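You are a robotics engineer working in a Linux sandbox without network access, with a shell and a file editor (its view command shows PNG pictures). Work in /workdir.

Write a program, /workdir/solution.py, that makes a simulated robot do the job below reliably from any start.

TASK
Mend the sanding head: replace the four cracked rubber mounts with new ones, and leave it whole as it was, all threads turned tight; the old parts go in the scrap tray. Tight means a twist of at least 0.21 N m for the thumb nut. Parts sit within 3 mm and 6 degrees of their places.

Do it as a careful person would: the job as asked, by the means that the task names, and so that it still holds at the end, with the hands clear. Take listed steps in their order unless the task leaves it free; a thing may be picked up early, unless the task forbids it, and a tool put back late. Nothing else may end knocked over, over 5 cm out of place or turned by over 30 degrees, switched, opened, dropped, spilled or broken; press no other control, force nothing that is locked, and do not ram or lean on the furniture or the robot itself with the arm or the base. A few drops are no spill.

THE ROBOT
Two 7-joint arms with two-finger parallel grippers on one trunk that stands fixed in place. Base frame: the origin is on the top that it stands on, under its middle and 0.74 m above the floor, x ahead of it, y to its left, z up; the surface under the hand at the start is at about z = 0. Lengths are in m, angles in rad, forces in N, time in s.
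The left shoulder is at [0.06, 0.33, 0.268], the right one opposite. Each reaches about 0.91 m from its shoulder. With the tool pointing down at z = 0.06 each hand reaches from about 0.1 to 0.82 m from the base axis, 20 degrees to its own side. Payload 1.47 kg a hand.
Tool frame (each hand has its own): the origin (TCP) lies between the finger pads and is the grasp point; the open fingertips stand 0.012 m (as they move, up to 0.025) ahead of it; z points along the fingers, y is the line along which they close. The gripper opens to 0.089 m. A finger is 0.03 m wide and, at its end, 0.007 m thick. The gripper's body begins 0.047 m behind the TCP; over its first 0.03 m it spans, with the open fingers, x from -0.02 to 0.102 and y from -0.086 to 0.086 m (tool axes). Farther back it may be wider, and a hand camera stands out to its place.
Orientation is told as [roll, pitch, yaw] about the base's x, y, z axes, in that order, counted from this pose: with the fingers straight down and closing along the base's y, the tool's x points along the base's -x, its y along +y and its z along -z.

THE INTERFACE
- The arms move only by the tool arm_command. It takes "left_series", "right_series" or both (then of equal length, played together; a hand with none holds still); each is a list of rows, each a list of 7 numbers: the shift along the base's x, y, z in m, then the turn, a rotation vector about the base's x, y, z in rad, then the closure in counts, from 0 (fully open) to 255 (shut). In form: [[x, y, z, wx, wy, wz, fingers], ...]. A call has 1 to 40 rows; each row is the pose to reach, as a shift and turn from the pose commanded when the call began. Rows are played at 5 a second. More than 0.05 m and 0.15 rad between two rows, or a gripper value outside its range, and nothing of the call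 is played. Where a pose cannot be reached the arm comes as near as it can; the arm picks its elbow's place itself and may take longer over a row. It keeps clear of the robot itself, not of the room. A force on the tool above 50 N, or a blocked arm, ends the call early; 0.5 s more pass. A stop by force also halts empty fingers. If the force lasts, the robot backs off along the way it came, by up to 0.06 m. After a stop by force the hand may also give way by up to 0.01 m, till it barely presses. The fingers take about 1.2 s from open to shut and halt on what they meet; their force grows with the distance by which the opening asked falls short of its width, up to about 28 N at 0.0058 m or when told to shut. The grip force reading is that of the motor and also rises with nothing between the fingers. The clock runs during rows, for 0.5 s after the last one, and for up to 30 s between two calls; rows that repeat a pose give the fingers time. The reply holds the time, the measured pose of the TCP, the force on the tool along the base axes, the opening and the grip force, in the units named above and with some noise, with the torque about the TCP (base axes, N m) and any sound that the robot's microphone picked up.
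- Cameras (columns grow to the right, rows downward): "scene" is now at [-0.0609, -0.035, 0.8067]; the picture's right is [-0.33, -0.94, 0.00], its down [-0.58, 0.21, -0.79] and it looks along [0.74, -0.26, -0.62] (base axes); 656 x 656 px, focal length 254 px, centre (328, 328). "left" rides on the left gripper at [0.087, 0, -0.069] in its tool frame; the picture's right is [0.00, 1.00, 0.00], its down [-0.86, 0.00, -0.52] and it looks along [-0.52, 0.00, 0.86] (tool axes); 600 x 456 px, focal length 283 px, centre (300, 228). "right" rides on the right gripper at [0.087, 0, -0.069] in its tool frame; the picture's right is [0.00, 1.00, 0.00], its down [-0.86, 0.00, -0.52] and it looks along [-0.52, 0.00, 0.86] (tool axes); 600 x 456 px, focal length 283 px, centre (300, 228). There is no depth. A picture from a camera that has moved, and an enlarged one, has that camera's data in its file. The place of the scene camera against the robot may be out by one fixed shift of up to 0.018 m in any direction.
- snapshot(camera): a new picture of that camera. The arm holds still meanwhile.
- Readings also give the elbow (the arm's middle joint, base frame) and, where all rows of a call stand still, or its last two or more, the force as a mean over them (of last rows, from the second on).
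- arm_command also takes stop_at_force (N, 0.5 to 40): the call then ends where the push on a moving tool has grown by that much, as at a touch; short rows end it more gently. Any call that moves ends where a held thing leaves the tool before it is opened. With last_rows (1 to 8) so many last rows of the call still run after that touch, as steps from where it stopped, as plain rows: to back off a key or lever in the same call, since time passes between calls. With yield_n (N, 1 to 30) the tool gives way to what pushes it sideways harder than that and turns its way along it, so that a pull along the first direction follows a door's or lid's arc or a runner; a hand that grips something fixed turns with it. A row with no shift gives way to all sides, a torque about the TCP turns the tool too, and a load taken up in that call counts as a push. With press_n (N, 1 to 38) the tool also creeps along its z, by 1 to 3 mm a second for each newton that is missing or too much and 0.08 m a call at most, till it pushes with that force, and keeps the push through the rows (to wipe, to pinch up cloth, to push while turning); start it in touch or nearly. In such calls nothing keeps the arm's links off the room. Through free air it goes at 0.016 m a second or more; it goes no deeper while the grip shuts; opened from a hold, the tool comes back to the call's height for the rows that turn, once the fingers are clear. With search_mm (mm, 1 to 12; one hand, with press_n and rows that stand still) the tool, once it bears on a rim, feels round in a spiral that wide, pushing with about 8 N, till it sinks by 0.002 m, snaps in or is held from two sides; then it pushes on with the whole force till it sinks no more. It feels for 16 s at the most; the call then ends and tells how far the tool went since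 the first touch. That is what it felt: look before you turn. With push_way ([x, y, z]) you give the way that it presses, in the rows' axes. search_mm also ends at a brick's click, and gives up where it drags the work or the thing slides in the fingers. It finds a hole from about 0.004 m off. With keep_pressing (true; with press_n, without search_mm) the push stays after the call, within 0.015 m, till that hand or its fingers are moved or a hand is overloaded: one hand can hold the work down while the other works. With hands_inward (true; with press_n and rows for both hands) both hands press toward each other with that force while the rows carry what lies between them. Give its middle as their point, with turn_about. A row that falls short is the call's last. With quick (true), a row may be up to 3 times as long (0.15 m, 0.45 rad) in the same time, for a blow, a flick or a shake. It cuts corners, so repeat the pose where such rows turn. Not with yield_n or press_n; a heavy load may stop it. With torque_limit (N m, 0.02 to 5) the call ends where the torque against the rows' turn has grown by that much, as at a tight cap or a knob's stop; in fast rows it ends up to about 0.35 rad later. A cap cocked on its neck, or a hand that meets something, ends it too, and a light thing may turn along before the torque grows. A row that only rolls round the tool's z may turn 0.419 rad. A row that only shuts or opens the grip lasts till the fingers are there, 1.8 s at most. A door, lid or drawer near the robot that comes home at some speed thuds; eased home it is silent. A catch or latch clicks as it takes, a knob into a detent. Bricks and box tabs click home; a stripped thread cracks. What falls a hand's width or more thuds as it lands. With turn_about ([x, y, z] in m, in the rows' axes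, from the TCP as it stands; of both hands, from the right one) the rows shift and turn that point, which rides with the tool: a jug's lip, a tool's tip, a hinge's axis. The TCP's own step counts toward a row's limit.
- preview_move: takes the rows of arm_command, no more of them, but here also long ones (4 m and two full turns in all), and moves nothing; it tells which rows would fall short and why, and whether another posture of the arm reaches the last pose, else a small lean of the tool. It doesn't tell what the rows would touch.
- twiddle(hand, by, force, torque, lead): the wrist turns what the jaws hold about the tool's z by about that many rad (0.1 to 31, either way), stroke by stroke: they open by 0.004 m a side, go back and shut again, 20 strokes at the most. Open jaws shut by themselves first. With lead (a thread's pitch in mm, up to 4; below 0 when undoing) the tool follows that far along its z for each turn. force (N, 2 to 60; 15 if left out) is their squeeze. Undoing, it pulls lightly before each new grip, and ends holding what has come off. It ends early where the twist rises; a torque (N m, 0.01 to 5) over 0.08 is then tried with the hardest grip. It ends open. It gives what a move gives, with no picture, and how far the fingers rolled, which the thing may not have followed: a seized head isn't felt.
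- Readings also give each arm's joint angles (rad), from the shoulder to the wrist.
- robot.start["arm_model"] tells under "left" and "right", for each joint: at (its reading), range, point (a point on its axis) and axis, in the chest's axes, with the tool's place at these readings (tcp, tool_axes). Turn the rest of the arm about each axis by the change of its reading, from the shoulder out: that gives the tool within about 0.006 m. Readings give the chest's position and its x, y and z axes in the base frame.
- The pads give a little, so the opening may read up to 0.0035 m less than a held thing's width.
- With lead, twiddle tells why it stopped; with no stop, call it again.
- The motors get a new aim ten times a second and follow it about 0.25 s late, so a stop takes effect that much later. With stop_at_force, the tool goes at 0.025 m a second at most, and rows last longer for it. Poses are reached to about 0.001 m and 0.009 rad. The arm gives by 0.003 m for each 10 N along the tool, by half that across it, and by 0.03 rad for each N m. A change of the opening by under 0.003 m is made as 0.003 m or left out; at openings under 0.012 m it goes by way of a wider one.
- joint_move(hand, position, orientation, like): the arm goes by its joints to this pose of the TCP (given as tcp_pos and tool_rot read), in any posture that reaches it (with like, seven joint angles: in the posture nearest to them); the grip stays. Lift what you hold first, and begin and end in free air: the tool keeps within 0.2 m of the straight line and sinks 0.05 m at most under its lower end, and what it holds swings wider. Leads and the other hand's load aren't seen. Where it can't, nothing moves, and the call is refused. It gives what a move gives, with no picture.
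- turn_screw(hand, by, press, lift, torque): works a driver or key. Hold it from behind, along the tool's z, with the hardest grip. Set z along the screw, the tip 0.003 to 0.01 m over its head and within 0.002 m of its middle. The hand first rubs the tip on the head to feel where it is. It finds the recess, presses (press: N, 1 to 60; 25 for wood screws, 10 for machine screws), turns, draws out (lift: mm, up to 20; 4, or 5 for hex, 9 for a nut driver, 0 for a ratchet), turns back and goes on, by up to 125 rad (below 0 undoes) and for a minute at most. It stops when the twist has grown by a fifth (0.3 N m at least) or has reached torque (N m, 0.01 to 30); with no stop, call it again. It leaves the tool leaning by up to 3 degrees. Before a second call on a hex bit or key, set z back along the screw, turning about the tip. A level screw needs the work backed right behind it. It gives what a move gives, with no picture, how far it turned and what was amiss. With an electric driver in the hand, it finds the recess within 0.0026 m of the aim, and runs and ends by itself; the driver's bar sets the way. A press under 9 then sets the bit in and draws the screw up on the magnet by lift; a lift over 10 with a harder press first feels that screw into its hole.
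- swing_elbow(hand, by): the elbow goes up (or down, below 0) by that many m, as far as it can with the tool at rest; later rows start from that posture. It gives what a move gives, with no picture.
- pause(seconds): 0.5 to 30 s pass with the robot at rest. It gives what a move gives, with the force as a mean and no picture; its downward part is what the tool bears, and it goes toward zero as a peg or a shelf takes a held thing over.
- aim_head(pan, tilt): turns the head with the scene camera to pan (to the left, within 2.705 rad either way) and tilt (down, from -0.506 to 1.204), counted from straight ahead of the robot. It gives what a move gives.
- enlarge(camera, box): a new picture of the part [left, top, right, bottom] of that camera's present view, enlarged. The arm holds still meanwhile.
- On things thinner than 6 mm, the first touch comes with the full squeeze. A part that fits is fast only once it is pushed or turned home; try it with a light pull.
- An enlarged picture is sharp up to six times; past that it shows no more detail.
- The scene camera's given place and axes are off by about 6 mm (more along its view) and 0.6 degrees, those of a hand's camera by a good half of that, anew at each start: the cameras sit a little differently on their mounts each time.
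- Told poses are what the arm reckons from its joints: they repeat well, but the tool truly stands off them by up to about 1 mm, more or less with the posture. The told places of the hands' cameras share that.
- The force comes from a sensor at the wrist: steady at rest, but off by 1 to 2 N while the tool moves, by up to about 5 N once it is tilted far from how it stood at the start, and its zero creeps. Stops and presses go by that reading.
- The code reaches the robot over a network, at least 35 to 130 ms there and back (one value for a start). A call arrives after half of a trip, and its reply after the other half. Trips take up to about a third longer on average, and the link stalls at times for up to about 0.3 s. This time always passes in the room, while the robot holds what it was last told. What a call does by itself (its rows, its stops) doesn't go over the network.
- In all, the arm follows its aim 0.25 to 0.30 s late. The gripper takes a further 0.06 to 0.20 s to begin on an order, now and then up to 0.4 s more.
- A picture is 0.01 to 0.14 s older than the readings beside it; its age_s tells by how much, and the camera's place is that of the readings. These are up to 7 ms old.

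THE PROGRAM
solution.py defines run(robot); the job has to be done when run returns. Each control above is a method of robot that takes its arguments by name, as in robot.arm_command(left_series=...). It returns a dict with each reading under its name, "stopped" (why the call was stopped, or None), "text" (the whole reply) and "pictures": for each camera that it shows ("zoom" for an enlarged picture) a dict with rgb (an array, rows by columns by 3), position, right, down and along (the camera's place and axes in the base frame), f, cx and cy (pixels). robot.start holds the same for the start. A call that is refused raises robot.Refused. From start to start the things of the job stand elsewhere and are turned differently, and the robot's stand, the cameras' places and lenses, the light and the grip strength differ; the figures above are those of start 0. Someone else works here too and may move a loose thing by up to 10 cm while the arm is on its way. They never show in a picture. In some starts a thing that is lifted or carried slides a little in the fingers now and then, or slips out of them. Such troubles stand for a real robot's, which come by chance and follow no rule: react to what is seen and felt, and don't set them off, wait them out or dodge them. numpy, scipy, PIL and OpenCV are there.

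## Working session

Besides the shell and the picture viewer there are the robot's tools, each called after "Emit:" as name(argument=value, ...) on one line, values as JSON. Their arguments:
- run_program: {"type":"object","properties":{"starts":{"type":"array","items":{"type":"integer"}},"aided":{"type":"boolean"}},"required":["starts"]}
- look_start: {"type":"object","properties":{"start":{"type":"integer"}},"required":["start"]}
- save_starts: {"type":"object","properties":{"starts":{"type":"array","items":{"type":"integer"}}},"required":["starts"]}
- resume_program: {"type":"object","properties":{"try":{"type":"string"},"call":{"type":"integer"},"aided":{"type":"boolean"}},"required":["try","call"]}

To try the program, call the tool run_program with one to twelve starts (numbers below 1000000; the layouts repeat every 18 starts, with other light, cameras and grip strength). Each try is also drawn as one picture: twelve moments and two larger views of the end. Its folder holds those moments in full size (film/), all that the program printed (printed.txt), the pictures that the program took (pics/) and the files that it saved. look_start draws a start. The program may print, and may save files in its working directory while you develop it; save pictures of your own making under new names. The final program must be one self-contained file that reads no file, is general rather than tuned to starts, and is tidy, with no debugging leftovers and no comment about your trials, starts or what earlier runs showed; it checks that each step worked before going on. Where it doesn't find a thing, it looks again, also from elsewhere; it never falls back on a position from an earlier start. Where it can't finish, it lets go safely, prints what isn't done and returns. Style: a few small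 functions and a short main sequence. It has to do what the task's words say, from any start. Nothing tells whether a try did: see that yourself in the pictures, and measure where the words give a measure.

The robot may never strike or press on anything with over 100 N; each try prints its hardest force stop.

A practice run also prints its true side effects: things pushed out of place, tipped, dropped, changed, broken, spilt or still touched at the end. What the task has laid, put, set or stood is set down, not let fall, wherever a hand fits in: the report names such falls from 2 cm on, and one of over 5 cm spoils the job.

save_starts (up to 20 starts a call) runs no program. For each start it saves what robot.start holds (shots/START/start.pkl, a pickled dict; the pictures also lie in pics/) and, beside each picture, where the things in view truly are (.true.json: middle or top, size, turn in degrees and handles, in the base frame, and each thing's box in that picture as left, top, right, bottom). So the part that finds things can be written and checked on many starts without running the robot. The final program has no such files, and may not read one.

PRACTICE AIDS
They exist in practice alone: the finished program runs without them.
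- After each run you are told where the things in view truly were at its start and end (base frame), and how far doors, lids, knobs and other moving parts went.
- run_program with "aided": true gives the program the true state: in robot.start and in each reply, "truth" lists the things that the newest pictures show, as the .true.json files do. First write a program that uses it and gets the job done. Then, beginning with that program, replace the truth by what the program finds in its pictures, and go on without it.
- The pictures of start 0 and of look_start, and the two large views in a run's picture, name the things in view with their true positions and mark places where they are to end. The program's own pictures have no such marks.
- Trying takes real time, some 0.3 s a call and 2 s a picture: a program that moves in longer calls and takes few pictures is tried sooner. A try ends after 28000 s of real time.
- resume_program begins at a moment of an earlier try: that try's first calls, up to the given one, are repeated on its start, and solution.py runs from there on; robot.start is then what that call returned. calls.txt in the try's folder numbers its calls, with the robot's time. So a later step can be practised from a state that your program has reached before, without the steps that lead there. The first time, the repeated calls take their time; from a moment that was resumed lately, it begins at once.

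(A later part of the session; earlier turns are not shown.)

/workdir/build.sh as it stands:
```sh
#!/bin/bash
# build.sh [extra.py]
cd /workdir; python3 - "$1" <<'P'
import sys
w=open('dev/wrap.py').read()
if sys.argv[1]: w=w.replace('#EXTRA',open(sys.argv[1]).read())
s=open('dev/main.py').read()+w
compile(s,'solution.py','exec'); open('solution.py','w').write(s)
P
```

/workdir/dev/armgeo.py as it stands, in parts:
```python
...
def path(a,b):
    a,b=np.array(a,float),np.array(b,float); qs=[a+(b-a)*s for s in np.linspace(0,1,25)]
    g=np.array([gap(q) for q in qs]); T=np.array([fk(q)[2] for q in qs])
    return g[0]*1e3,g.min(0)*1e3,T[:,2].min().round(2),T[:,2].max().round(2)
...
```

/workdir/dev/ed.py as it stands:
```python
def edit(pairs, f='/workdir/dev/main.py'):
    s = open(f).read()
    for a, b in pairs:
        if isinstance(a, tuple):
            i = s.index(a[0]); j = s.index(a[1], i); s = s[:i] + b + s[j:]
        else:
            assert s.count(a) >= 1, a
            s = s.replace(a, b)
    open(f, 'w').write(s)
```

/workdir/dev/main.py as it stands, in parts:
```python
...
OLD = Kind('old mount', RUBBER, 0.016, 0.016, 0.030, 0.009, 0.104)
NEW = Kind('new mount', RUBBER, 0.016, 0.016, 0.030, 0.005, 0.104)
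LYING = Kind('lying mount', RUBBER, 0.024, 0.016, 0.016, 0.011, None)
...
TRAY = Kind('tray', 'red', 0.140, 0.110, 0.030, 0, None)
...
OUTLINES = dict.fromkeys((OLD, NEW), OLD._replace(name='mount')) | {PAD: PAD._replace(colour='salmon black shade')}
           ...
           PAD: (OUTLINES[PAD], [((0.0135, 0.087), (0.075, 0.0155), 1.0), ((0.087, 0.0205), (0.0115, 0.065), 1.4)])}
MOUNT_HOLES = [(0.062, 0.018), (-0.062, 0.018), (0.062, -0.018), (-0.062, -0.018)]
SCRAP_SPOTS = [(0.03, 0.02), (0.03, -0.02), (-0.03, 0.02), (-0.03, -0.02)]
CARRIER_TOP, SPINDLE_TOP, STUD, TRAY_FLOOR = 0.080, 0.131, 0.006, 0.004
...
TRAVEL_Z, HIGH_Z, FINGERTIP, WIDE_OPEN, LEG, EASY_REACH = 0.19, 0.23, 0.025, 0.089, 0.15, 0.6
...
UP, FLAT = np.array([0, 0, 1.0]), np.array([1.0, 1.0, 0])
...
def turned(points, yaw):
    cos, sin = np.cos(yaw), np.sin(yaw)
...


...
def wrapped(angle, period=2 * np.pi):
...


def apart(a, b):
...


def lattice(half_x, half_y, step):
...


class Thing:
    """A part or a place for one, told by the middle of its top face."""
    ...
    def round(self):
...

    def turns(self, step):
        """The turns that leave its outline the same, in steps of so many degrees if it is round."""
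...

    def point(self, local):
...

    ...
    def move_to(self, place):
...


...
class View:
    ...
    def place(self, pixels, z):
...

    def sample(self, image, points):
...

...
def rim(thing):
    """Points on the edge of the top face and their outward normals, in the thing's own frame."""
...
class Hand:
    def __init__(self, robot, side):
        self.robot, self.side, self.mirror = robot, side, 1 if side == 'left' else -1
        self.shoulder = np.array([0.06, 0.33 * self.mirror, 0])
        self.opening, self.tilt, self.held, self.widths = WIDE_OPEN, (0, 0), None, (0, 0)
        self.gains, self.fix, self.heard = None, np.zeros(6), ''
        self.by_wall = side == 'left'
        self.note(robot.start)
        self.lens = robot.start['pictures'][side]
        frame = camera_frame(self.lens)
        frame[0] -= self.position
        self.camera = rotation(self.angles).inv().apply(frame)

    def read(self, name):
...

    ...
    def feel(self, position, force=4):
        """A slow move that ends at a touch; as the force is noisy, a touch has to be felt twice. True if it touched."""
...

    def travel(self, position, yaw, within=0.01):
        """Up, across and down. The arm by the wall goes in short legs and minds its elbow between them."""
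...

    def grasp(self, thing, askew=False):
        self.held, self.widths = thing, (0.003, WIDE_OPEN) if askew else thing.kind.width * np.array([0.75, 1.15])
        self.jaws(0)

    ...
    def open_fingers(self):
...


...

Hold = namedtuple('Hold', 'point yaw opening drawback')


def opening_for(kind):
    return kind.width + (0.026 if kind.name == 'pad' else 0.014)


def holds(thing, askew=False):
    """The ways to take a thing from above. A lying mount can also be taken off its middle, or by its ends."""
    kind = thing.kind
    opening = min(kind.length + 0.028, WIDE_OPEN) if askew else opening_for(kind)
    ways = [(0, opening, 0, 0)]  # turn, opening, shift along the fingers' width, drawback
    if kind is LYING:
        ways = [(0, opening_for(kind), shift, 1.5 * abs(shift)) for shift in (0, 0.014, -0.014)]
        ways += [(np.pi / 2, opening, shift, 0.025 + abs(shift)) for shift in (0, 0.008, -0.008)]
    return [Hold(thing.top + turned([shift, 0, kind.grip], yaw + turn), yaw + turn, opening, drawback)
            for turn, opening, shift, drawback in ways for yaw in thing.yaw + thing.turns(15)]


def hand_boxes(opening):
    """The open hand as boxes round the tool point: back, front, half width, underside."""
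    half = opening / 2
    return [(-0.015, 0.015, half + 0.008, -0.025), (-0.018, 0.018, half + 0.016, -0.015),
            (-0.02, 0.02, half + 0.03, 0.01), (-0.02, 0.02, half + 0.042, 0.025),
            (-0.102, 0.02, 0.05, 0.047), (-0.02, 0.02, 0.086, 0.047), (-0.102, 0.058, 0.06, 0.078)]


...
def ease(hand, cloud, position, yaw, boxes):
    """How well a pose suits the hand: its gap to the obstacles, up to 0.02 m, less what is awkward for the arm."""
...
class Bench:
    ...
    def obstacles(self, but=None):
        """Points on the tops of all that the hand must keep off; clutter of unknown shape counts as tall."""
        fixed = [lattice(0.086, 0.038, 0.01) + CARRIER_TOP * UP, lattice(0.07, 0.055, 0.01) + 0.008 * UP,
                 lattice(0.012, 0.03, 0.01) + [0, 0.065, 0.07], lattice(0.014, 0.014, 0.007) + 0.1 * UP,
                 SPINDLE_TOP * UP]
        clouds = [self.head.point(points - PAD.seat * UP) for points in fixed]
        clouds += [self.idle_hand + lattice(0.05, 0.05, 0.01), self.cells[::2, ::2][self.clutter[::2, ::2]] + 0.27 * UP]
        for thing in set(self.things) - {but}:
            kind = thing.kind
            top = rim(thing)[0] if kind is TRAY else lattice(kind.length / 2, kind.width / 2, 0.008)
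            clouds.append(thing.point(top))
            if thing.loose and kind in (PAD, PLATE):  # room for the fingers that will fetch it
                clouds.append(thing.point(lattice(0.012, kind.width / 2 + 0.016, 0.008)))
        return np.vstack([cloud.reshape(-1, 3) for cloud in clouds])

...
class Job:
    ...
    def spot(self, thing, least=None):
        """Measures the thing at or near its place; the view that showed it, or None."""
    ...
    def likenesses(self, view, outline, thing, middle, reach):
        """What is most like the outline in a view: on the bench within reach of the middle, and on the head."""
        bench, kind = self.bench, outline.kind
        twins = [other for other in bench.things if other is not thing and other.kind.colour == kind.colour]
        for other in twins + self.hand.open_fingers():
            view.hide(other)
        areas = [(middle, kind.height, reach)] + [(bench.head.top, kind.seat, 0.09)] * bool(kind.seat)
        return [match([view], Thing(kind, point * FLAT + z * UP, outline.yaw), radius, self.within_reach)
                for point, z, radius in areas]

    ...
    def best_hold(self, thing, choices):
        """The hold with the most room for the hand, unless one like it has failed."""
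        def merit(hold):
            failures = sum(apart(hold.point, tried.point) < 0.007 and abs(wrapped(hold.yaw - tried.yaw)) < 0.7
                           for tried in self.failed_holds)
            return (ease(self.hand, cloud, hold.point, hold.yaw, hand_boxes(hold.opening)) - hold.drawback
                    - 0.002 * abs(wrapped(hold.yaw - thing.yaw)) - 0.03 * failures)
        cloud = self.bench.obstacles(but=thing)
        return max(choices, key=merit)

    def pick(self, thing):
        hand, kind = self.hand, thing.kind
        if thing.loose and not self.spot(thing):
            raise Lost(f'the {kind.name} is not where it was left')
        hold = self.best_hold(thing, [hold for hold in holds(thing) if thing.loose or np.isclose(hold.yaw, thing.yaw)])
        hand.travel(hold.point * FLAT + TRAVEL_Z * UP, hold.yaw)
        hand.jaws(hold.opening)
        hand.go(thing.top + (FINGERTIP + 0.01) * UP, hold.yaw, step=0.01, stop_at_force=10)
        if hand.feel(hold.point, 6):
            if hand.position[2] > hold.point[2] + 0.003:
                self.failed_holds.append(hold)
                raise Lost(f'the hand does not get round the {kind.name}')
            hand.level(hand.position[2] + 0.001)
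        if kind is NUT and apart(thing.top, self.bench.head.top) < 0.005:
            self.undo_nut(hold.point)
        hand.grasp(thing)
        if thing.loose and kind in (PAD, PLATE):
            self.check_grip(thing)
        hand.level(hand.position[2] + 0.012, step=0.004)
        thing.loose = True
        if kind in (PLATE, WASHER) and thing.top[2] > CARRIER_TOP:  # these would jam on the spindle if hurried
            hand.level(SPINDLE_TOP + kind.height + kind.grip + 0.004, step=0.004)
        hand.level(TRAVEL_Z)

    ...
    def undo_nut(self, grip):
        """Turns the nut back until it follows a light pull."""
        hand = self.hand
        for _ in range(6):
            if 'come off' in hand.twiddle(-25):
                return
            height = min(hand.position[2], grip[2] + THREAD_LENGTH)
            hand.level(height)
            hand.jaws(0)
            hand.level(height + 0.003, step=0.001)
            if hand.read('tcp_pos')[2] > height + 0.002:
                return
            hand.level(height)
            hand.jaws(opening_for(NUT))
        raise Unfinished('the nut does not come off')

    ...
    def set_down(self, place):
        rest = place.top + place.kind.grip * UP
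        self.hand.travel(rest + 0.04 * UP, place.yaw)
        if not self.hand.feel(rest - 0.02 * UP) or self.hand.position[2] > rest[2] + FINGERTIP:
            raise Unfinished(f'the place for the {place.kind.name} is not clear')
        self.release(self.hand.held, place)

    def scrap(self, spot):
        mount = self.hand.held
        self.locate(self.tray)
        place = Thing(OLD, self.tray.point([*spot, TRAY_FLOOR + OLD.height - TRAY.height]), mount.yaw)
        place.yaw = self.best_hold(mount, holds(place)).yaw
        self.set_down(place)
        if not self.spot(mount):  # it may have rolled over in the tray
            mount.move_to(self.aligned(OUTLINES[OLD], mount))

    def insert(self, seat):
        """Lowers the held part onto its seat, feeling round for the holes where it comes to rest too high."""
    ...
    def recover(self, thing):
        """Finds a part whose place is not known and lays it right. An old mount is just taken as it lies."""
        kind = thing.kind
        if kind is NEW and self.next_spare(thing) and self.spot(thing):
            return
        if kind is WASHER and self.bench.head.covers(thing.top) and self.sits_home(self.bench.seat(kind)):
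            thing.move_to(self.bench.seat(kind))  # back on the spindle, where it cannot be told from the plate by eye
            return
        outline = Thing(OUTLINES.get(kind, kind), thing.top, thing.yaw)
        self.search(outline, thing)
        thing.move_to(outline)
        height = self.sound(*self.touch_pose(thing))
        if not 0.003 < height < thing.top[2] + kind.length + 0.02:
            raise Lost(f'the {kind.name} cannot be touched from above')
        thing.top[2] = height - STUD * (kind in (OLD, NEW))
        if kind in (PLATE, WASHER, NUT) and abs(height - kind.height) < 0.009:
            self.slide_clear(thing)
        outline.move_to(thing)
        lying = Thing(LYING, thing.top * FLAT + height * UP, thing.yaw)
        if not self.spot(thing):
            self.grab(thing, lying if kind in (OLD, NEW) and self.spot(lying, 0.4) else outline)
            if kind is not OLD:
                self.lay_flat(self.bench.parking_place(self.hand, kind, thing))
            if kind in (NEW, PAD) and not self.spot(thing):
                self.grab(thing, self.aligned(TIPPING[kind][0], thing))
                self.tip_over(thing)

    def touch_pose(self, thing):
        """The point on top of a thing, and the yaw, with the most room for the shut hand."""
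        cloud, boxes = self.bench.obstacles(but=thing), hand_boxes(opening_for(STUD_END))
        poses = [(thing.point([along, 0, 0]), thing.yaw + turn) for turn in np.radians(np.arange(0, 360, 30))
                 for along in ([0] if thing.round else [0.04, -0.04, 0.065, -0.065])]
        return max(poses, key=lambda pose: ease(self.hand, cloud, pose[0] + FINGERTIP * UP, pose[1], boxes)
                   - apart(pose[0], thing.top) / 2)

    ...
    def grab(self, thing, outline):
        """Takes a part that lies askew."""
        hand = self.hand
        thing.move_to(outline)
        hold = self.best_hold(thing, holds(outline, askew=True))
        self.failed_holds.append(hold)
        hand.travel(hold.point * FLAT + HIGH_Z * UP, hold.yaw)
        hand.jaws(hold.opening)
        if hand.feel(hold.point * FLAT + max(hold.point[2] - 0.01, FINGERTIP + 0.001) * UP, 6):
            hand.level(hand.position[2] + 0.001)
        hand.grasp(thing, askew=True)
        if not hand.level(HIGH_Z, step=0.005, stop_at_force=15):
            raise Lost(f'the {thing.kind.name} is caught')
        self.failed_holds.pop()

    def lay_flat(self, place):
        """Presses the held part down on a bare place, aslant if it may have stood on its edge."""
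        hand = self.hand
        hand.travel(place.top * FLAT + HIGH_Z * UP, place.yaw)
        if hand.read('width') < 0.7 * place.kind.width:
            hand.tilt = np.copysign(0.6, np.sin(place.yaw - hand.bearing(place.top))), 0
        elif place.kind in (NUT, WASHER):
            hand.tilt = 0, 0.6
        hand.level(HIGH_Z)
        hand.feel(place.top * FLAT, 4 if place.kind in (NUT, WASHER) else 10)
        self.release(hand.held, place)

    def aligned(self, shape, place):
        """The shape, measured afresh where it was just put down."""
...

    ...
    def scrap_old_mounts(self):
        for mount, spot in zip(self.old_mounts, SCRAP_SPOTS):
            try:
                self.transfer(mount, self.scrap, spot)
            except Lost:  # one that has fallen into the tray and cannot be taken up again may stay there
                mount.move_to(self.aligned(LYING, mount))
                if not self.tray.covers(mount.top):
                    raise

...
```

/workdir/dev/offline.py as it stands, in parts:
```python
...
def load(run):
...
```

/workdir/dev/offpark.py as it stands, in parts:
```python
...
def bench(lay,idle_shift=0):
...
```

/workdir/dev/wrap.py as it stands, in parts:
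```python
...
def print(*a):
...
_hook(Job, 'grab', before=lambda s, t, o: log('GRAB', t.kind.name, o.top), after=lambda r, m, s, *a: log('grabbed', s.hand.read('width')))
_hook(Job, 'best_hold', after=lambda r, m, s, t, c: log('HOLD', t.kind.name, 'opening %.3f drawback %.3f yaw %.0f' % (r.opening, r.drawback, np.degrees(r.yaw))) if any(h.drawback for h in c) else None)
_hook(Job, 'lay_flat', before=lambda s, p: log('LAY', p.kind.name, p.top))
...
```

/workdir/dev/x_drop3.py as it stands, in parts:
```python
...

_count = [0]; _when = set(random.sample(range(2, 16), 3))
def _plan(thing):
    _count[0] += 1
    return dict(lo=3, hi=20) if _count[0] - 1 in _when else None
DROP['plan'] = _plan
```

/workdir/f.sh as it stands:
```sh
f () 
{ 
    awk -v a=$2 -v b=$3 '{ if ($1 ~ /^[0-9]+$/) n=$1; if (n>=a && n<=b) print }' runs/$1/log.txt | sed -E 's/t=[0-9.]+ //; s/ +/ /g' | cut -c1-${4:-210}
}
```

```bash
cd /workdir && source f.sh; f 058_start3082 396 414 230 | grep -v "^ T" ; f 058_start3083 78 96 230 | grep -v "^ T"
```

```text
 396 arm_com p=[ 0.4093 -0.3965 0.0398] r=[ 0.002 -0.001 0.756] F=[-0.6 0. 1. ] w=0.0 q=[ 0.41 0.03 -0.59 2.66 0.04 0.46 2.17] {'stop_at_force': 4} ["stopped in row 8 (right hand): the force on the tool changed by as much as was a
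 397 arm_com p=[ 0.4102 -0.3966 0.0398] r=[ 0.002 -0.001 0.756] F=[0. 0.7 1. ] w=0.0 q=[ 0.41 0.03 -0.59 2.66 0.04 0.46 2.16] {'stop_at_force': 4} ["stopped in row 2 (right hand): the force on the tool changed by as much as was as
 398 arm_com p=[ 0.4092 -0.3964 0.1898] r=[-0.005 0.002 0.756] F=[0.1 0.7 0.4] w=0.0 q=[ 0.32 -0.39 -0.48 2.5 -0.22 1. 2.38] 
 399 arm_com p=[ 0.4626 -0.3455 0.1899] r=[-0.002 0.007 0.756] F=[0.1 0.7 0.6] w=0.0 q=[ 0.4 -0.19 -0.42 2.34 -0.1 0.98 2.43] 
 400 pause p=[ 0.4622 -0.3459 0.19 ] r=[-0.002 0.004 0.756] F=[0. 0.6 0.6] w=0.0 q=[ 0.4 -0.2 -0.43 2.35 -0.1 0.98 2.43] 
 401 enlarge
NOSPOT new mount score 0.01 share 0.06 err [ 8.4 -7.6] yaw -0.0 tilt 90 moved 0.0
 402 arm_com p=[ 0.3587 -0.3431 0.1897] r=[-0.007 -0.002 2.327] F=[0. 0.4 0.5] w=0.0 q=[ 0.58 -0.67 -0.58 2.65 -0.39 1.1 1.11] 
 403 pause p=[ 0.3586 -0.3432 0.1897] r=[-0.007 -0.002 2.323] F=[-0.1 0.3 0.6] w=0.0 q=[ 0.58 -0.67 -0.58 2.65 -0.39 1.1 1.11] 
 404 enlarge
 405 arm_com p=[ 0.3307 -0.3685 0.1899] r=[0.002 0.002 2.857] F=[0.1 0.4 0.6] w=0.0 q=[ 0.63 -0.87 -0.68 2.7 -0.54 1.23 0.63] 
 406 pause p=[ 0.3309 -0.3686 0.1898] r=[0.002 0.002 2.857] F=[0.1 0.7 0.8] w=0.0 q=[ 0.63 -0.86 -0.68 2.7 -0.54 1.23 0.63] 
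 407 enlarge
spot lying mount score 0.88 share 0.71 err [0.5 0.1] yaw 0.0 tilt 90 moved 11.0
GRAB new mount [ 0.4015 -0.3889 0.0148]
HOLD new mount opening 0.030 drawback 0.000 yaw 74
 408 arm_com p=[ 0.4012 -0.3891 0.2304] r=[ 0.002 -0.002 1.29 ] F=[0. 0.8 0.9] w=0.0 q=[ 0.37 -0.48 -0.48 2.44 -0.23 1.15 1.89] 
 409 arm_com p=[ 0.4009 -0.389 0.2301] r=[0.002 0. 1.292] F=[0.2 0.4 0.5] w=0.0301 q=[ 0.37 -0.48 -0.48 2.44 -0.23 1.15 1.88] 
 410 arm_com p=[ 0.4014 -0.3887 0.1651] r=[0.004 0. 1.292] F=[0.2 0.7 0.7] w=0.0301 q=[ 0.39 -0.39 -0.54 2.56 -0.24 0.93 1.88] {'stop_at_force': 6} 
 411 arm_com p=[ 0.4016 -0.3892 0.1051] r=[-0.002 -0.004 1.29 ] F=[-1. 0.9 2.2] w=0.0301 q=[ 0.39 -0.24 -0.58 2.65 -0.2 0.7 1.83] {'stop_at_force': 6} ["stopped in row 22 (right hand): the force on the tool changed by as much as w
 412 arm_com p=[ 0.4019 -0.389 0.105 ] r=[-0.004 -0.004 1.291] F=[-0.8 0.5 2.3] w=0.0301 q=[ 0.39 -0.24 -0.58 2.65 -0.2 0.7 1.83] {'stop_at_force': 6} ["stopped in row 3 (right hand): the force on the tool changed by as much as wa
 413 arm_com p=[ 0.4009 -0.3888 0.1054] r=[0. 0.005 1.291] F=[0.1 0.8 1.1] w=0.0301 q=[ 0.39 -0.24 -0.57 2.65 -0.21 0.71 1.84] 
 414 arm_com p=[ 0.4011 -0.3889 0.1056] r=[0. 0.005 1.291] F=[0.2 0.8 0.3] w=0.0 q=[ 0.39 -0.24 -0.57 2.65 -0.21 0.71 1.84] 
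RAISE Lost the new mount is not in the fingers in grab
 78 arm_com p=[ 0.4121 -0.2687 0.1907] r=[ 0.005 -0.002 2.011] F=[0. 0. 0.1] w=0.0 q=[ 0.84 -0.41 -0.63 2.48 -0.28 1.02 1.54] 
 79 arm_com p=[ 0.4783 -0.2984 0.19 ] r=[-0.005 0. -1.267] F=[0.1 0.1 0.1] w=0.0 q=[ 1.56 -0.63 -1.31 2.24 -0.67 1.18 -1.27] 
 80 arm_com p=[ 0.4811 -0.2999 0.1902] r=[-0.005 0. -1.129] F=[ 0. -0.2 -0.1] w=0.0 q=[ 1.59 -0.66 -1.33 2.23 -0.69 1.2 -1.4 ] 
 81 arm_com p=[ 0.4807 -0.2991 0.1257] r=[ 0.002 -0.002 -1.131] F=[-0.1 0.1 -0.2] w=0.0 q=[ 1.68 -0.66 -1.52 2.32 -0.79 1.03 -1.35] {'stop_at_force': 4} 
 82 arm_com p=[ 0.4816 -0.2987 0.0693] r=[ 0. 0. -1.131] F=[-0.1 0.4 1.1] w=0.0 q=[ 1.84 -0.67 -1.74 2.35 -0.9 0.9 -1.29] {'stop_at_force': 4} ["stopped in row 21 (right hand): the force on the tool changed by as much as was asked
 83 arm_com p=[ 0.4808 -0.2991 0.0688] r=[ 0. 0. -1.131] F=[0. 0.4 1.1] w=0.0 q=[ 1.84 -0.67 -1.74 2.35 -0.9 0.9 -1.29] {'stop_at_force': 4} ["stopped in row 3 (right hand): the force on the tool changed by as much as was asked; t
 84 arm_com p=[ 0.4812 -0.3 0.1894] r=[ 0.002 -0.002 -1.131] F=[0.1 0.2 0. ] w=0.0 q=[ 1.57 -0.65 -1.32 2.24 -0.69 1.18 -1.4 ] 
 85 arm_com p=[ 0.469 -0.3685 0.1897] r=[ 0.002 0. -1.131] F=[-0.1 0. 0.1] w=0.0 q=[ 1.39 -0.74 -1.28 2.27 -0.75 1.24 -1.51] 
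 86 pause p=[ 0.4695 -0.3681 0.1898] r=[ 0. -0.002 -1.131] F=[0. 0. 0.] w=0.0 q=[ 1.39 -0.73 -1.28 2.26 -0.75 1.24 -1.51] 
 87 enlarge
spot pad score 0.80 share 0.60 err [-4.4 -4.6] yaw 0.4 tilt 18 moved 6.6
pick pad
 88 arm_com p=[ 0.4671 -0.3719 0.1897] r=[ 0. -0.002 -1.096] F=[-0.1 0. 0. ] w=0.0 q=[ 1.38 -0.75 -1.28 2.27 -0.76 1.24 -1.55] 
 89 pause p=[ 0.4671 -0.372 0.1898] r=[ 0. -0.002 -1.096] F=[ 0. -0.1 0. ] w=0.0 q=[ 1.38 -0.75 -1.28 2.27 -0.76 1.24 -1.55] 
 90 enlarge
spot pad score 0.81 share 0.64 err [-4.5 -3.6] yaw 0.2 tilt 18 moved 1.0
 91 arm_com p=[ 0.4408 -0.3206 0.1905] r=[ 0.003 0. -2.667] F=[ 0.1 -0.1 -0.2] w=0.0 q=[ 1.09 -0.47 -0.98 2.4 -0.45 1.06 -0.08] 
 92 arm_com p=[ 0.4407 -0.3205 0.1903] r=[ 0.003 0. -2.667] F=[0.3 0. 0. ] w=0.0842 q=[ 1.09 -0.47 -0.98 2.4 -0.45 1.06 -0.08] 
 93 arm_com p=[ 0.4407 -0.3209 0.1277] r=[ 0.009 0.002 -2.667] F=[-0.9 -0.1 2.7] w=0.085 q=[ 1.17 -0.34 -1.13 2.5 -0.43 0.83 -0.12] {'stop_at_force': 10} ["stopped in row 8 (right hand): the force on the tool changed by as much as
 94 arm_com p=[ 0.441 -0.3211 0.1272] r=[ 0.01 0.002 -2.667] F=[-1. -0.6 3.7] w=0.085 q=[ 1.17 -0.33 -1.13 2.5 -0.43 0.83 -0.12] {'stop_at_force': 6} ["stopped in row 3 (right hand): the force on the tool changed by as much as was
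 95 arm_com p=[ 0.441 -0.3205 0.1272] r=[ 0.012 0. -2.672] F=[-0.6 -0.2 3.4] w=0.085 q=[ 1.17 -0.33 -1.13 2.5 -0.42 0.83 -0.12] {'stop_at_force': 6} ["stopped in row 3 (right hand): the force on the tool changed by as much as was 
RAISE Lost the hand does not get round the pad in pick
 96 arm_com p=[ 0.441 -0.321 0.1273] r=[ 0.005 0.002 -2.665] F=[-1.8 -1.5 4.5] w=0.0853 q=[ 1.17 -0.33 -1.13 2.5 -0.42 0.83 -0.13] 
SEARCH pad
```

```bash
cd /workdir && source f.sh; f 058_start3085 272 291 150 | grep -v "^ T\|pause\|enlarge" ; echo; f 058_start3089 224 251 150 | grep -v "pause\|enlarge" | cut -c1-200; echo; f 058_start3087 296 312 130 | grep -v "^ T\|pause\|enlarge"
```

```text
 272 arm_com p=[0.5684 0.6143 0.1249] r=[0. 0.002 2.351] F=[ 0.1 -0.2 0.6] w=0.0 q=[-2.88 -0.73 2.15 1.67 0.67 1.12 -1.71] {'stop_at_force': 4} 
 273 arm_com p=[0.5684 0.6142 0.0599] r=[0. 0.004 2.351] F=[ 0.1 0. -0.2] w=0.0 q=[-2.9 -0.85 2.19 1.7 0.8 1.02 -1.78] {'stop_at_force': 4} 
 274 arm_com p=[0.5685 0.6145 0.0535] r=[0. 0.002 2.351] F=[-0.5 -0.7 1.9] w=0.0 q=[-2.9 -0.86 2.2 1.7 0.81 1.02 -1.78] {'stop_at_force': 4} ["stopped
 275 arm_com p=[0.5684 0.6146 0.0536] r=[0. 0.002 2.351] F=[-0.4 -0.7 1.8] w=0.0 q=[-2.9 -0.86 2.2 1.7 0.81 1.02 -1.78] {'stop_at_force': 4} ["stopped
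 276 arm_com p=[0.568 0.6142 0.1893] r=[-0.002 0.002 2.351] F=[0.1 0.2 0.3] w=0.0 q=[-2.83 -0.7 2.03 1.58 0.65 1.27 -1.7 ] 
 277 swing_e p=[0.5679 0.6145 0.1892] r=[-0.002 0.002 2.351] F=[0.1 0. 0.4] w=0.0 q=[-2.76 -0.84 1.85 1.57 0.82 1.37 -1.78] {'by': -0.03} 
 278 arm_com p=[0.494 0.6146 0.1898] r=[0.002 0.001 3.136] F=[-0.3 0.1 0.6] w=0.0 q=[-2.55 -0.87 1.6 1.84 0.89 1.38 -1.18] 
NOSPOT old mount score 0.11 share 0.02 err [-1.8 2.3] yaw 0.0 tilt 90 moved 0.0
 281 arm_com p=[0.5163 0.5633 0.1906] r=[-0.002 -0.002 -2.356] F=[0.1 0.1 0.7] w=0.0 q=[-2.43 -1. 1.5 1.86 1. 1.48 -0.35] 
spot lying mount score 0.84 share 0.69 err [ 1.1 -0.9] yaw -0.8 tilt 90 moved 4.3
GRAB old mount [0.5711 0.6111 0.0286]
HOLD old mount opening 0.030 drawback 0.000 yaw 130
 284 arm_com p=[0.5711 0.6112 0.2299] r=[ 0.002 -0.004 2.267] F=[-0.1 -0.3 1.1] w=0.0 q=[-2.77 -0.8 1.83 1.48 0.77 1.45 -1.83] 
 285 arm_com p=[0.5712 0.611 0.23 ] r=[ 0.002 -0.004 2.267] F=[0.1 0. 0.8] w=0.03 q=[-2.77 -0.8 1.83 1.48 0.77 1.45 -1.83] 
 286 arm_com p=[0.5715 0.6111 0.164 ] r=[ 0.002 -0.004 2.267] F=[ 0.2 -0.2 0.7] w=0.03 q=[-2.76 -0.86 1.88 1.59 0.84 1.32 -1.87] {'stop_at_force': 6} 
 287 arm_com p=[0.5715 0.6112 0.0984] r=[ 0.002 -0.004 2.267] F=[ 0.2 -0.3 1. ] w=0.03 q=[-2.78 -0.94 1.96 1.66 0.92 1.2 -1.91] {'stop_at_force': 6} 
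 288 arm_com p=[0.5721 0.6117 0.054 ] r=[ 0. -0.003 2.276] F=[-0.4 -1.3 2.6] w=0.03 q=[-2.8 -1. 2.03 1.67 0.98 1.13 -1.93] {'stop_at_force': 6} ["stop
 289 arm_com p=[0.5721 0.6118 0.0538] r=[-0.003 -0.003 2.276] F=[-0.1 -1.2 3. ] w=0.03 q=[-2.8 -1. 2.02 1.68 0.99 1.13 -1.93] {'stop_at_force': 6} ["s
 290 arm_com p=[0.5706 0.6116 0.0542] r=[-0.004 0.005 2.278] F=[0. 0.2 1.1] w=0.03 q=[-2.8 -1. 2.03 1.68 0.99 1.13 -1.94] 
 291 arm_com p=[0.571 0.6107 0.054 ] r=[0.005 0.004 2.278] F=[ 0.2 -0.2 0.8] w=0.0 q=[-2.81 -1. 2.03 1.67 0.98 1.14 -1.93] 
RAISE Lost the old mount is not in the fingers in grab

 224 arm_com p=[ 0.5941 -0.5177 0.2303] r=[-0.007 -0.002 -1.567] F=[ 0. 0.4 -0.4] w=0.0885 q=[-0.28 0.33 -0.06 1.61 0.02 1.21 -1.92] 
 227 arm_com p=[ 0.6125 -0.487 0.1994] r=[0. 0. 1.733] F=[-0.1 0.5 -0.1] w=0.0885 q=[ 0.07 0.4 -0.41 1.64 0.17 1.14 1.02] 
 228 arm_com p=[ 0.6182 -0.4772 0.1906] r=[ 0. -0.002 0.789] F=[-0.3 -0.2 0.1] w=0.0885 q=[ 0.23 0.45 -0.59 1.63 0.27 1.14 1.92] 
spot mount score 0.62 share 1.00 err [0.7 1.1] yaw -0.0 tilt 0 moved 3.9
FOUND mount [ 0.5647 -0.5329 0.03 ] err [0.7 1.1] yaw -0.0 tilt 0
 231 arm_com p=[ 0.6183 -0.4771 0.1901] r=[ 0. -0.002 0.789] F=[-0.1 0. -0.3] w=0.0885 q=[ 0.23 0.45 -0.59 1.63 0.27 1.14 1.92] 
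 232 arm_com p=[ 0.6185 -0.4767 0.1897] r=[ 0. -0.002 0.789] F=[ 0. -0.1 -0.2] w=0.0 q=[ 0.23 0.45 -0.59 1.63 0.27 1.14 1.92] 
 233 arm_com p=[ 0.5745 -0.5221 0.19 ] r=[-0.004 0.003 -2.508] F=[0.3 0.1 0. ] w=0.0 q=[-0.19 0.3 -0.19 1.77 0.07 1.08 -1.04] 
 234 arm_com p=[ 0.5649 -0.533 0.1897] r=[ 0. 0. -1.827] F=[0. 0.3 0.1] w=0.0 q=[-0.28 0.28 -0.11 1.8 0.04 1.06 -1.72] 
 235 arm_com p=[ 0.5652 -0.5331 0.1241] r=[ 0. 0. -1.829] F=[0. 0.1 0.3] w=0.0 q=[-0.29 0.36 -0.1 1.88 0.05 0.9 -1.73] {'stop_at_force': 4} 
 236 arm_com p=[ 0.5656 -0.5336 0.0654] r=[ 0. 0. -1.829] F=[0.1 0.1 0.8] w=0.0 q=[-0.3 0.46 -0.09 1.92 0.06 0.76 -1.74] {'stop_at_force': 4} ["stoppe
 237 arm_com p=[ 0.5654 -0.5333 0.0656] r=[ 0. 0. -1.829] F=[-0.3 0.2 0.5] w=0.0 q=[-0.3 0.46 -0.09 1.92 0.06 0.76 -1.74] {'stop_at_force': 4} ["stopp
 T cracked r [0.564, -0.534, 0.022] y52.0 t2
 238 arm_com p=[ 0.5648 -0.5328 0.1895] r=[ 0. 0. -1.829] F=[ 0. 0.3 -0.1] w=0.0 q=[-0.3 0.28 -0.1 1.8 0.03 1.06 -1.72] 
 239 arm_com p=[ 0.6071 -0.4905 0.1905] r=[0.001 0. 1.465] F=[ 0.1 0. -0.2] w=0.0 q=[ 0.08 0.4 -0.43 1.67 0.18 1.11 1.27] 
 240 arm_com p=[ 0.6158 -0.4811 0.1897] r=[0. 0.004 0.787] F=[ 0.1 -0.1 0. ] w=0.0 q=[ 0.17 0.44 -0.52 1.64 0.23 1.13 1.94] 
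spot old mount score 0.86 share 1.00 err [0.2 1. ] yaw -0.0 tilt 0 moved 0.6
pick old mount
 243 arm_com p=[ 0.6162 -0.4803 0.1899] r=[0. 0. 0.789] F=[-0.1 0.2 0. ] w=0.0 q=[ 0.17 0.44 -0.52 1.64 0.23 1.13 1.94] 
spot old mount score 0.85 share 1.00 err [0.3 1. ] yaw -0.0 tilt 0 moved 0.1
 246 arm_com p=[ 0.5645 -0.5321 0.1897] r=[0.002 0.002 2.362] F=[ 0.4 0.1 -0.3] w=0.0 q=[-0.08 0.29 -0.34 1.8 0.11 1.07 0.33] 
 247 arm_com p=[ 0.5645 -0.5333 0.1898] r=[0. 0.002 2.358] F=[ 0.2 0. -0.3] w=0.03 q=[-0.08 0.29 -0.34 1.8 0.11 1.07 0.32] 
 248 arm_com p=[ 0.564 -0.5332 0.0697] r=[0.002 0.002 2.359] F=[0.2 0. 0.2] w=0.03 q=[-0.11 0.47 -0.3 1.92 0.19 0.78 0.27] {'stop_at_force': 10} 
 249 arm_com p=[ 0.5646 -0.5332 0.0558] r=[0.002 0. 2.358] F=[-0.2 0.4 0.8] w=0.03 q=[-0.11 0.49 -0.29 1.93 0.2 0.75 0.26] {'stop_at_force': 6} ["stop
 250 arm_com p=[ 0.5647 -0.5331 0.0558] r=[0.002 0. 2.358] F=[-0.3 0.4 0.8] w=0.03 q=[-0.11 0.5 -0.29 1.92 0.2 0.75 0.27] {'stop_at_force': 6} ["stopp
RAISE Lost the hand does not get round the old mount in pick
 251 arm_com p=[ 0.5647 -0.5332 0.0559] r=[0.002 0. 2.358] F=[0. 0.1 0.8] w=0.03 q=[-0.11 0.49 -0.29 1.93 0.2 0.75 0.26] 
SEARCH mount

spot mount score 0.60 share 0.31 err [-1.1 4.8] yaw 0.0 tilt 90 moved 16.4
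FOUND mount [0.5839 0.5528 0.03 ] err [-1.1 4.8] yaw 0.0 tilt 90
 297 arm_com p=[0.5313 0.4997 0.1901] r=[-0.002 -0.002 -2.358] F=[ 0. -0.2 -0.9] w=0.0884 q=[-2.25 -0.71 1.64 1.93 0.75 1.26 -0.09
 298 arm_com p=[0.5314 0.4997 0.19 ] r=[-0.002 -0.002 -2.358] F=[-0.1 0.2 -0.8] w=0.0 q=[-2.25 -0.71 1.64 1.93 0.75 1.26 -0.09] 
 299 arm_com p=[0.5841 0.5528 0.1903] r=[0.003 0. 2.363] F=[-0.1 0.2 -0.3] w=0.0 q=[-2.71 -0.62 2.07 1.65 0.58 1.23 -1.55] 
 300 arm_com p=[0.5836 0.5533 0.1249] r=[0.003 0. 2.365] F=[ 0.1 -0.2 -0.2] w=0.0 q=[-2.75 -0.69 2.15 1.73 0.65 1.09 -1.59] {'stop
 301 arm_com p=[0.5841 0.5529 0.0629] r=[0.003 0.002 2.365] F=[ 0. -0.3 0. ] w=0.0 q=[-2.78 -0.78 2.22 1.76 0.74 0.98 -1.64] {'sto
 302 arm_com p=[0.5843 0.5529 0.0629] r=[0.001 0.002 2.365] F=[ 0.3 0.1 -0.5] w=0.0 q=[-2.78 -0.79 2.22 1.76 0.75 0.99 -1.64] {'st
 303 arm_com p=[0.5834 0.5524 0.1901] r=[-0.002 0.001 2.356] F=[-0.1 -0.1 -0.9] w=0.0 q=[-2.69 -0.63 2.04 1.66 0.59 1.23 -1.56] 
 304 swing_e p=[0.5834 0.553 0.19 ] r=[-0.002 0.001 2.358] F=[ 0.1 -0.1 -0.6] w=0.0 q=[-2.61 -0.77 1.87 1.64 0.76 1.32 -1.66] {'by
 305 arm_com p=[0.532 0.5008 0.19 ] r=[ 0. -0.005 -2.349] F=[-0.4 0. -0.5] w=0.0 q=[-2.26 -0.94 1.52 1.9 0.95 1.42 -0.2 ] 
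 308 arm_com p=[0.5508 0.4959 0.1896] r=[ 0. 0. -2.353] F=[-0.3 -0.1 -0.5] w=0.0 q=[-2.3 -0.96 1.54 1.84 0.97 1.44 -0.18] 
spot old mount score 0.86 share 1.00 err [-0.3 0.1] yaw -0.0 tilt 0 moved 18.5
pick old mount
 311 arm_com p=[0.5498 0.4953 0.1896] r=[ 0.002 0.002 -2.353] F=[-0.6 0. -0.4] w=0.0 q=[-2.29 -0.96 1.54 1.85 0.97 1.44 -0.18] 
```

```bash
cd /workdir && ls runs/058_start3085/pics | awk -F_ '$1>=268 && $1<=300' | head -20; ls runs/058_start3085/pics | wc -l; python3 - <<'P'
import sys; sys.path.insert(0,'/workdir/dev')
from offline import *
ims=[]
for run,ns in (('058_start3085',(283,)),('058_start3089',(245,232)),('058_start3087',(296,310)),('058_start3083',(87,))):
    D=load(run)
    for n in ns:
        p=min(D['pics'],key=lambda p:abs(p['n']-n)); ims.append(cv2.resize(cv2.imread(p['file']),(420,320)))
cv2.imwrite('/tmp/m.png',np.vstack([np.hstack(ims[:3]),np.hstack(ims[3:6])]))
P
```

```text
274_zoom.json
274_zoom.png
277_zoom.json
277_zoom.png
281_left.json
281_left.png
286_left.json
286_left.png
290_left.json
290_left.png
295_left.json
295_left.png
298_left.json
298_left.png
178
```

View /tmp/m.png

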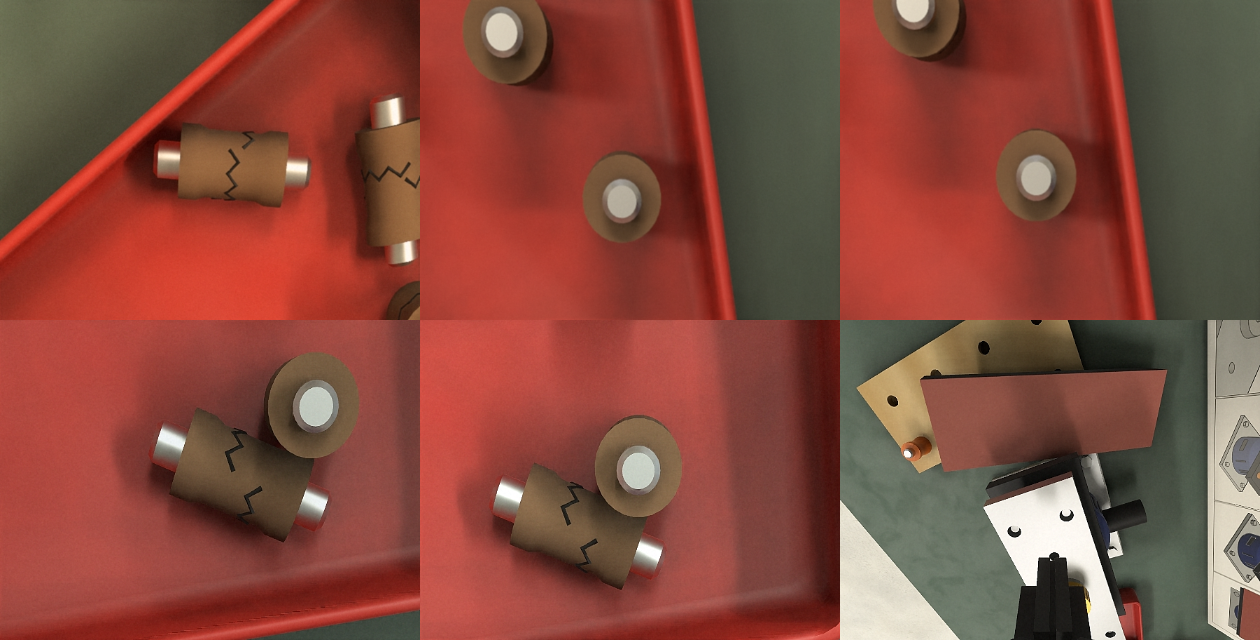

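```bash
cd /workdir && cp dev/main.py dev/main_v14.py && python3 - <<'P'
s=open('dev/main.py').read()
def rep(a,b,n=1):
    global s
    assert s.count(a)==n,(a,s.count(a))
    s=s.replace(a,b)
i=s.index("Hold = namedtuple"); j=s.index("def hand_boxes")
s=s[:i]+'''def opening_for(kind):
    return kind.width + (0.026 if kind.name == 'pad' else 0.014)


def holds(thing, opening, shift=0.0, turn=0.0, drawback=0.0):
    return [Hold(thing.top + turned([shift, 0, thing.kind.grip], yaw), yaw, opening, shift, drawback)
            for yaw in thing.yaw + turn + thing.turns(15)]


def makeshift_holds(thing):
    """The ways to take a part that lies askew or hemmed in: also off its middle, and a lying mount by its ends."""
    kind, wide = thing.kind, min(thing.kind.length + 0.028, WIDE_OPEN)
    most = 0.009 if thing.round else 0.006 + kind.length / 3
    ways = [(opening_for(kind), most, 0, 0), (wide, 0.008, np.pi / 2, 0.012)] if kind is LYING else \\
        [(wide, most, 0, 0), (opening_for(kind), most, 0, 0.014)]
    return [hold for opening, shift, turn, drawback in ways for share in (0, 0.5, -0.5, 1, -1)
            for hold in holds(thing, opening, share * shift, turn, drawback + 0.008 * abs(share))]


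'''+s[j:]
rep('''MOUNT_HOLES = [''','''# A way to take a thing from above; shift: how far the tool point lies ahead of the thing's middle
Hold = namedtuple('Hold', 'point yaw opening shift drawback')
MOUNT_HOLES = [''')
rep('''            top = rim(thing)[0] if kind is TRAY else lattice(kind.length / 2, kind.width / 2, 0.008)
''','''            top = lattice(kind.length / 2, kind.width / 2, 0.008)
            if kind is TRAY:
                top = rim(thing)[0] - TRAY_FLOOR * rim(thing)[1] * [[[0]], [[1]]]
''')
rep('''            failures = sum(apart(hold.point, tried.point) < 0.007 and abs(wrapped(hold.yaw - tried.yaw)) < 0.7
''','''            failures = sum(apart(hold.point, tried.point) < 0.005 and abs(wrapped(hold.yaw - tried.yaw, np.pi)) < 0.6
''')
rep('''        cloud = self.bench.obstacles(but=thing)
        return max(choices, key=merit)
''','''        cloud = self.bench.obstacles(but=thing)
        return max(choices, key=merit)
''')
rep('''        hold = self.best_hold(thing, [hold for hold in holds(thing) if thing.loose or np.isclose(hold.yaw, thing.yaw)])
''','''        hold = self.best_hold(thing, [hold for hold in holds(thing, opening_for(kind))
                                      if thing.loose or np.isclose(hold.yaw, thing.yaw)])
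''')
rep("self.best_hold(mount, holds(place)).yaw","self.best_hold(mount, holds(place, opening_for(OLD))).yaw")
rep("self.best_hold(thing, holds(outline, askew=True))","self.best_hold(thing, makeshift_holds(outline))")
rep('''    def grasp(self, thing, askew=False):
        self.held, self.widths = thing, (0.003, WIDE_OPEN) if askew else thing.kind.width * np.array([0.75, 1.15])
''','''    def grasp(self, thing, askew=False, shift=0.0):
        self.held, self.shift = thing, shift
        self.widths = (0.003, WIDE_OPEN) if askew else thing.kind.width * np.array([0.75, 1.15])
''')
rep("self.opening, self.tilt, self.held, self.widths = WIDE_OPEN, (0, 0), None, (0, 0)","self.opening, self.tilt, self.held, self.shift, self.widths = WIDE_OPEN, (0, 0), None, 0.0, (0, 0)")
rep("hand.grasp(thing, askew=True)","hand.grasp(thing, askew=True, shift=hold.shift)")
rep("rest = place.top + place.kind.grip * UP\n","rest = place.point([self.hand.shift, 0, place.kind.grip])\n")
rep('''        hand = self.hand
        hand.travel(place.top * FLAT + HIGH_Z * UP, place.yaw)
        if hand.read('width')''','''        hand, point = self.hand, place.point([self.hand.shift, 0, 0]) * FLAT
        hand.travel(point + HIGH_Z * UP, place.yaw)
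        if hand.read('width')''')
rep("hand.feel(place.top * FLAT, 4 if","hand.feel(point, 4 if")
rep('''        if not self.spot(thing):
            self.grab(thing, lying if kind in (OLD, NEW) and self.spot(lying, 0.4) else outline)
''','''        if not self.stands_free(thing):
            self.grab(thing, lying if kind in (OLD, NEW) and self.spot(lying, 0.6) else outline)
''')
rep('''    def touch_pose(self, thing):''','''    def stands_free(self, thing):
        """Whether a found part is the right way up, is not just its neighbour, and has not blocked the hand before."""
        others = [other.top for other in self.bench.things if other is not thing and other.kind is thing.kind]
        others += [hold.point for hold in self.failed_holds]
        return self.spot(thing) and all(apart(thing.top, other) > 0.01 for other in others)

    def touch_pose(self, thing):''')
rep('''        twins = [other for other in bench.things if other is not thing and other.kind.colour == kind.colour]
        for other in twins + self.hand.open_fingers():
''','''        twins = [other for other in bench.things if other is not thing and other.kind.colour == kind.colour]
        for other in twins + self.hand.open_fingers() + [self.tray] * (thing.kind is NEW):
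''')
rep("mount.move_to(self.aligned(LYING, mount))\n                if not","mount.move_to(self.aligned(OUTLINES[OLD], mount))\n                if not")
open('dev/main.py','w').write(s)
P
awk 'length>120' dev/main.py; python3 - <<'P'
import sys; sys.path.insert(0,'/workdir/dev')
from offpark import *
import time
b,hand,tr,bl=bench(5)
class J(M.Job):
    def __init__(s): s.hand,s.bench,s.failed_holds=hand,b,[]
j=J()
for kind,loc,yaw in ((M.LYING,[0.01,0.036,-0.01],0.9),(M.LYING,[0.01,0.042,-0.01],0.0),(M.LYING,[0.0,0.0,-0.01],0.0),(M.LYING,[0.05,0.04,-0.01],0.0),(M.OUTLINES[M.OLD],[0,0.036,0.004],0)):
    o=M.Thing(kind,tr.point(loc),tr.yaw+yaw); t=time.time()
    h=j.best_hold(o,M.makeshift_holds(o)); print(kind.name,loc,np.degrees(M.wrapped(h.yaw-tr.yaw)).round(),h.opening,h.shift,h.drawback,'ease %.3f'%M.ease(hand,b.obstacles(),h.point,h.yaw,M.hand_boxes(h.opening)),round(time.time()-t,2))
b.things=[t for t in b.things if t.kind is not M.PAD]
o=M.Thing(M.OUTLINES[M.PAD],b.head.point([-0.114,0.028,-0.09]),b.head.yaw+1.22)
h=j.best_hold(o,M.makeshift_holds(o)); print(h,M.ease(hand,b.obstacles(),h.point,h.yaw,M.hand_boxes(h.opening)))
P
```

```text
lying mount [0.01, 0.036, -0.01] -128.0 0.03 0.014 0.008 ease -0.010 0.01
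lying mount [0.01, 0.042, -0.01] -90.0 0.052000000000000005 0.008 0.02 ease -0.007 0.01
lying mount [0.0, 0.0, -0.01] -180.0 0.03 0.014 0.008 ease 0.026 0.01
lying mount [0.05, 0.04, -0.01] 90.0 0.052000000000000005 -0.004 0.016 ease -0.045 0.01
mount [0, 0.036, 0.004] -90.0 0.044 0.009 0.008 ease 0.004 0.05
Hold(point=array([ 0.47, -0.3 ,  0.05]), yaw=np.float64(3.579717183904356), opening=0.089, shift=-0.032, drawback=0.004) -0.03372850504220002
```

```bash
cd /workdir && python3 - <<'P'
s=open('dev/main.py').read()
def rep(a,b,n=1):
    global s
    assert s.count(a)==n,(a,s.count(a))
    s=s.replace(a,b)
rep('''            return (ease(self.hand, cloud, hold.point, hold.yaw, hand_boxes(hold.opening)) - hold.drawback
                    - 0.002 * abs(wrapped(hold.yaw - thing.yaw)) - 0.03 * failures)
''','''            room = ease(self.hand, cloud, hold.point, hold.yaw, hand_boxes(hold.opening))
            return ((min(room, 0.014) - hold.drawback if hold.drawback else room)
                    - 0.002 * abs(wrapped(hold.yaw - thing.yaw)) - 0.03 * failures)
''')
rep('''"""The hold with the most room for the hand, unless one like it has failed."""''','''"""The hold with the most room for the hand, unless one like it has failed; a makeshift only if need be."""''')
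open('dev/main.py','w').write(s)
x=open('dev/x_drop3.py').read()
x=x.replace("_when = set(random.sample(range(2, 16), 3))","_when = {random.choice([0, 1, 2, 3]), random.choice(range(4, 12)), random.choice([12, 13, 14, 15])}")
x=x.replace("dict(lo=3, hi=20)","dict(lo=2, hi=14)")
open('dev/x_drop5.py','w').write(x)
P
awk 'length>120' dev/main.py; sed -i "s/log('HOLD', t.kind.name, 'opening %.3f drawback %.3f yaw %.0f' % (r.opening, r.drawback, np.degrees(r.yaw)))/log('HOLD', t.kind.name, 'opening %.3f shift %.3f drawback %.3f yaw %.0f' % (r.opening, r.shift, r.drawback, np.degrees(r.yaw)))/" dev/wrap.py; ./build.sh dev/x_drop5.py
```

```text
(no output)
```

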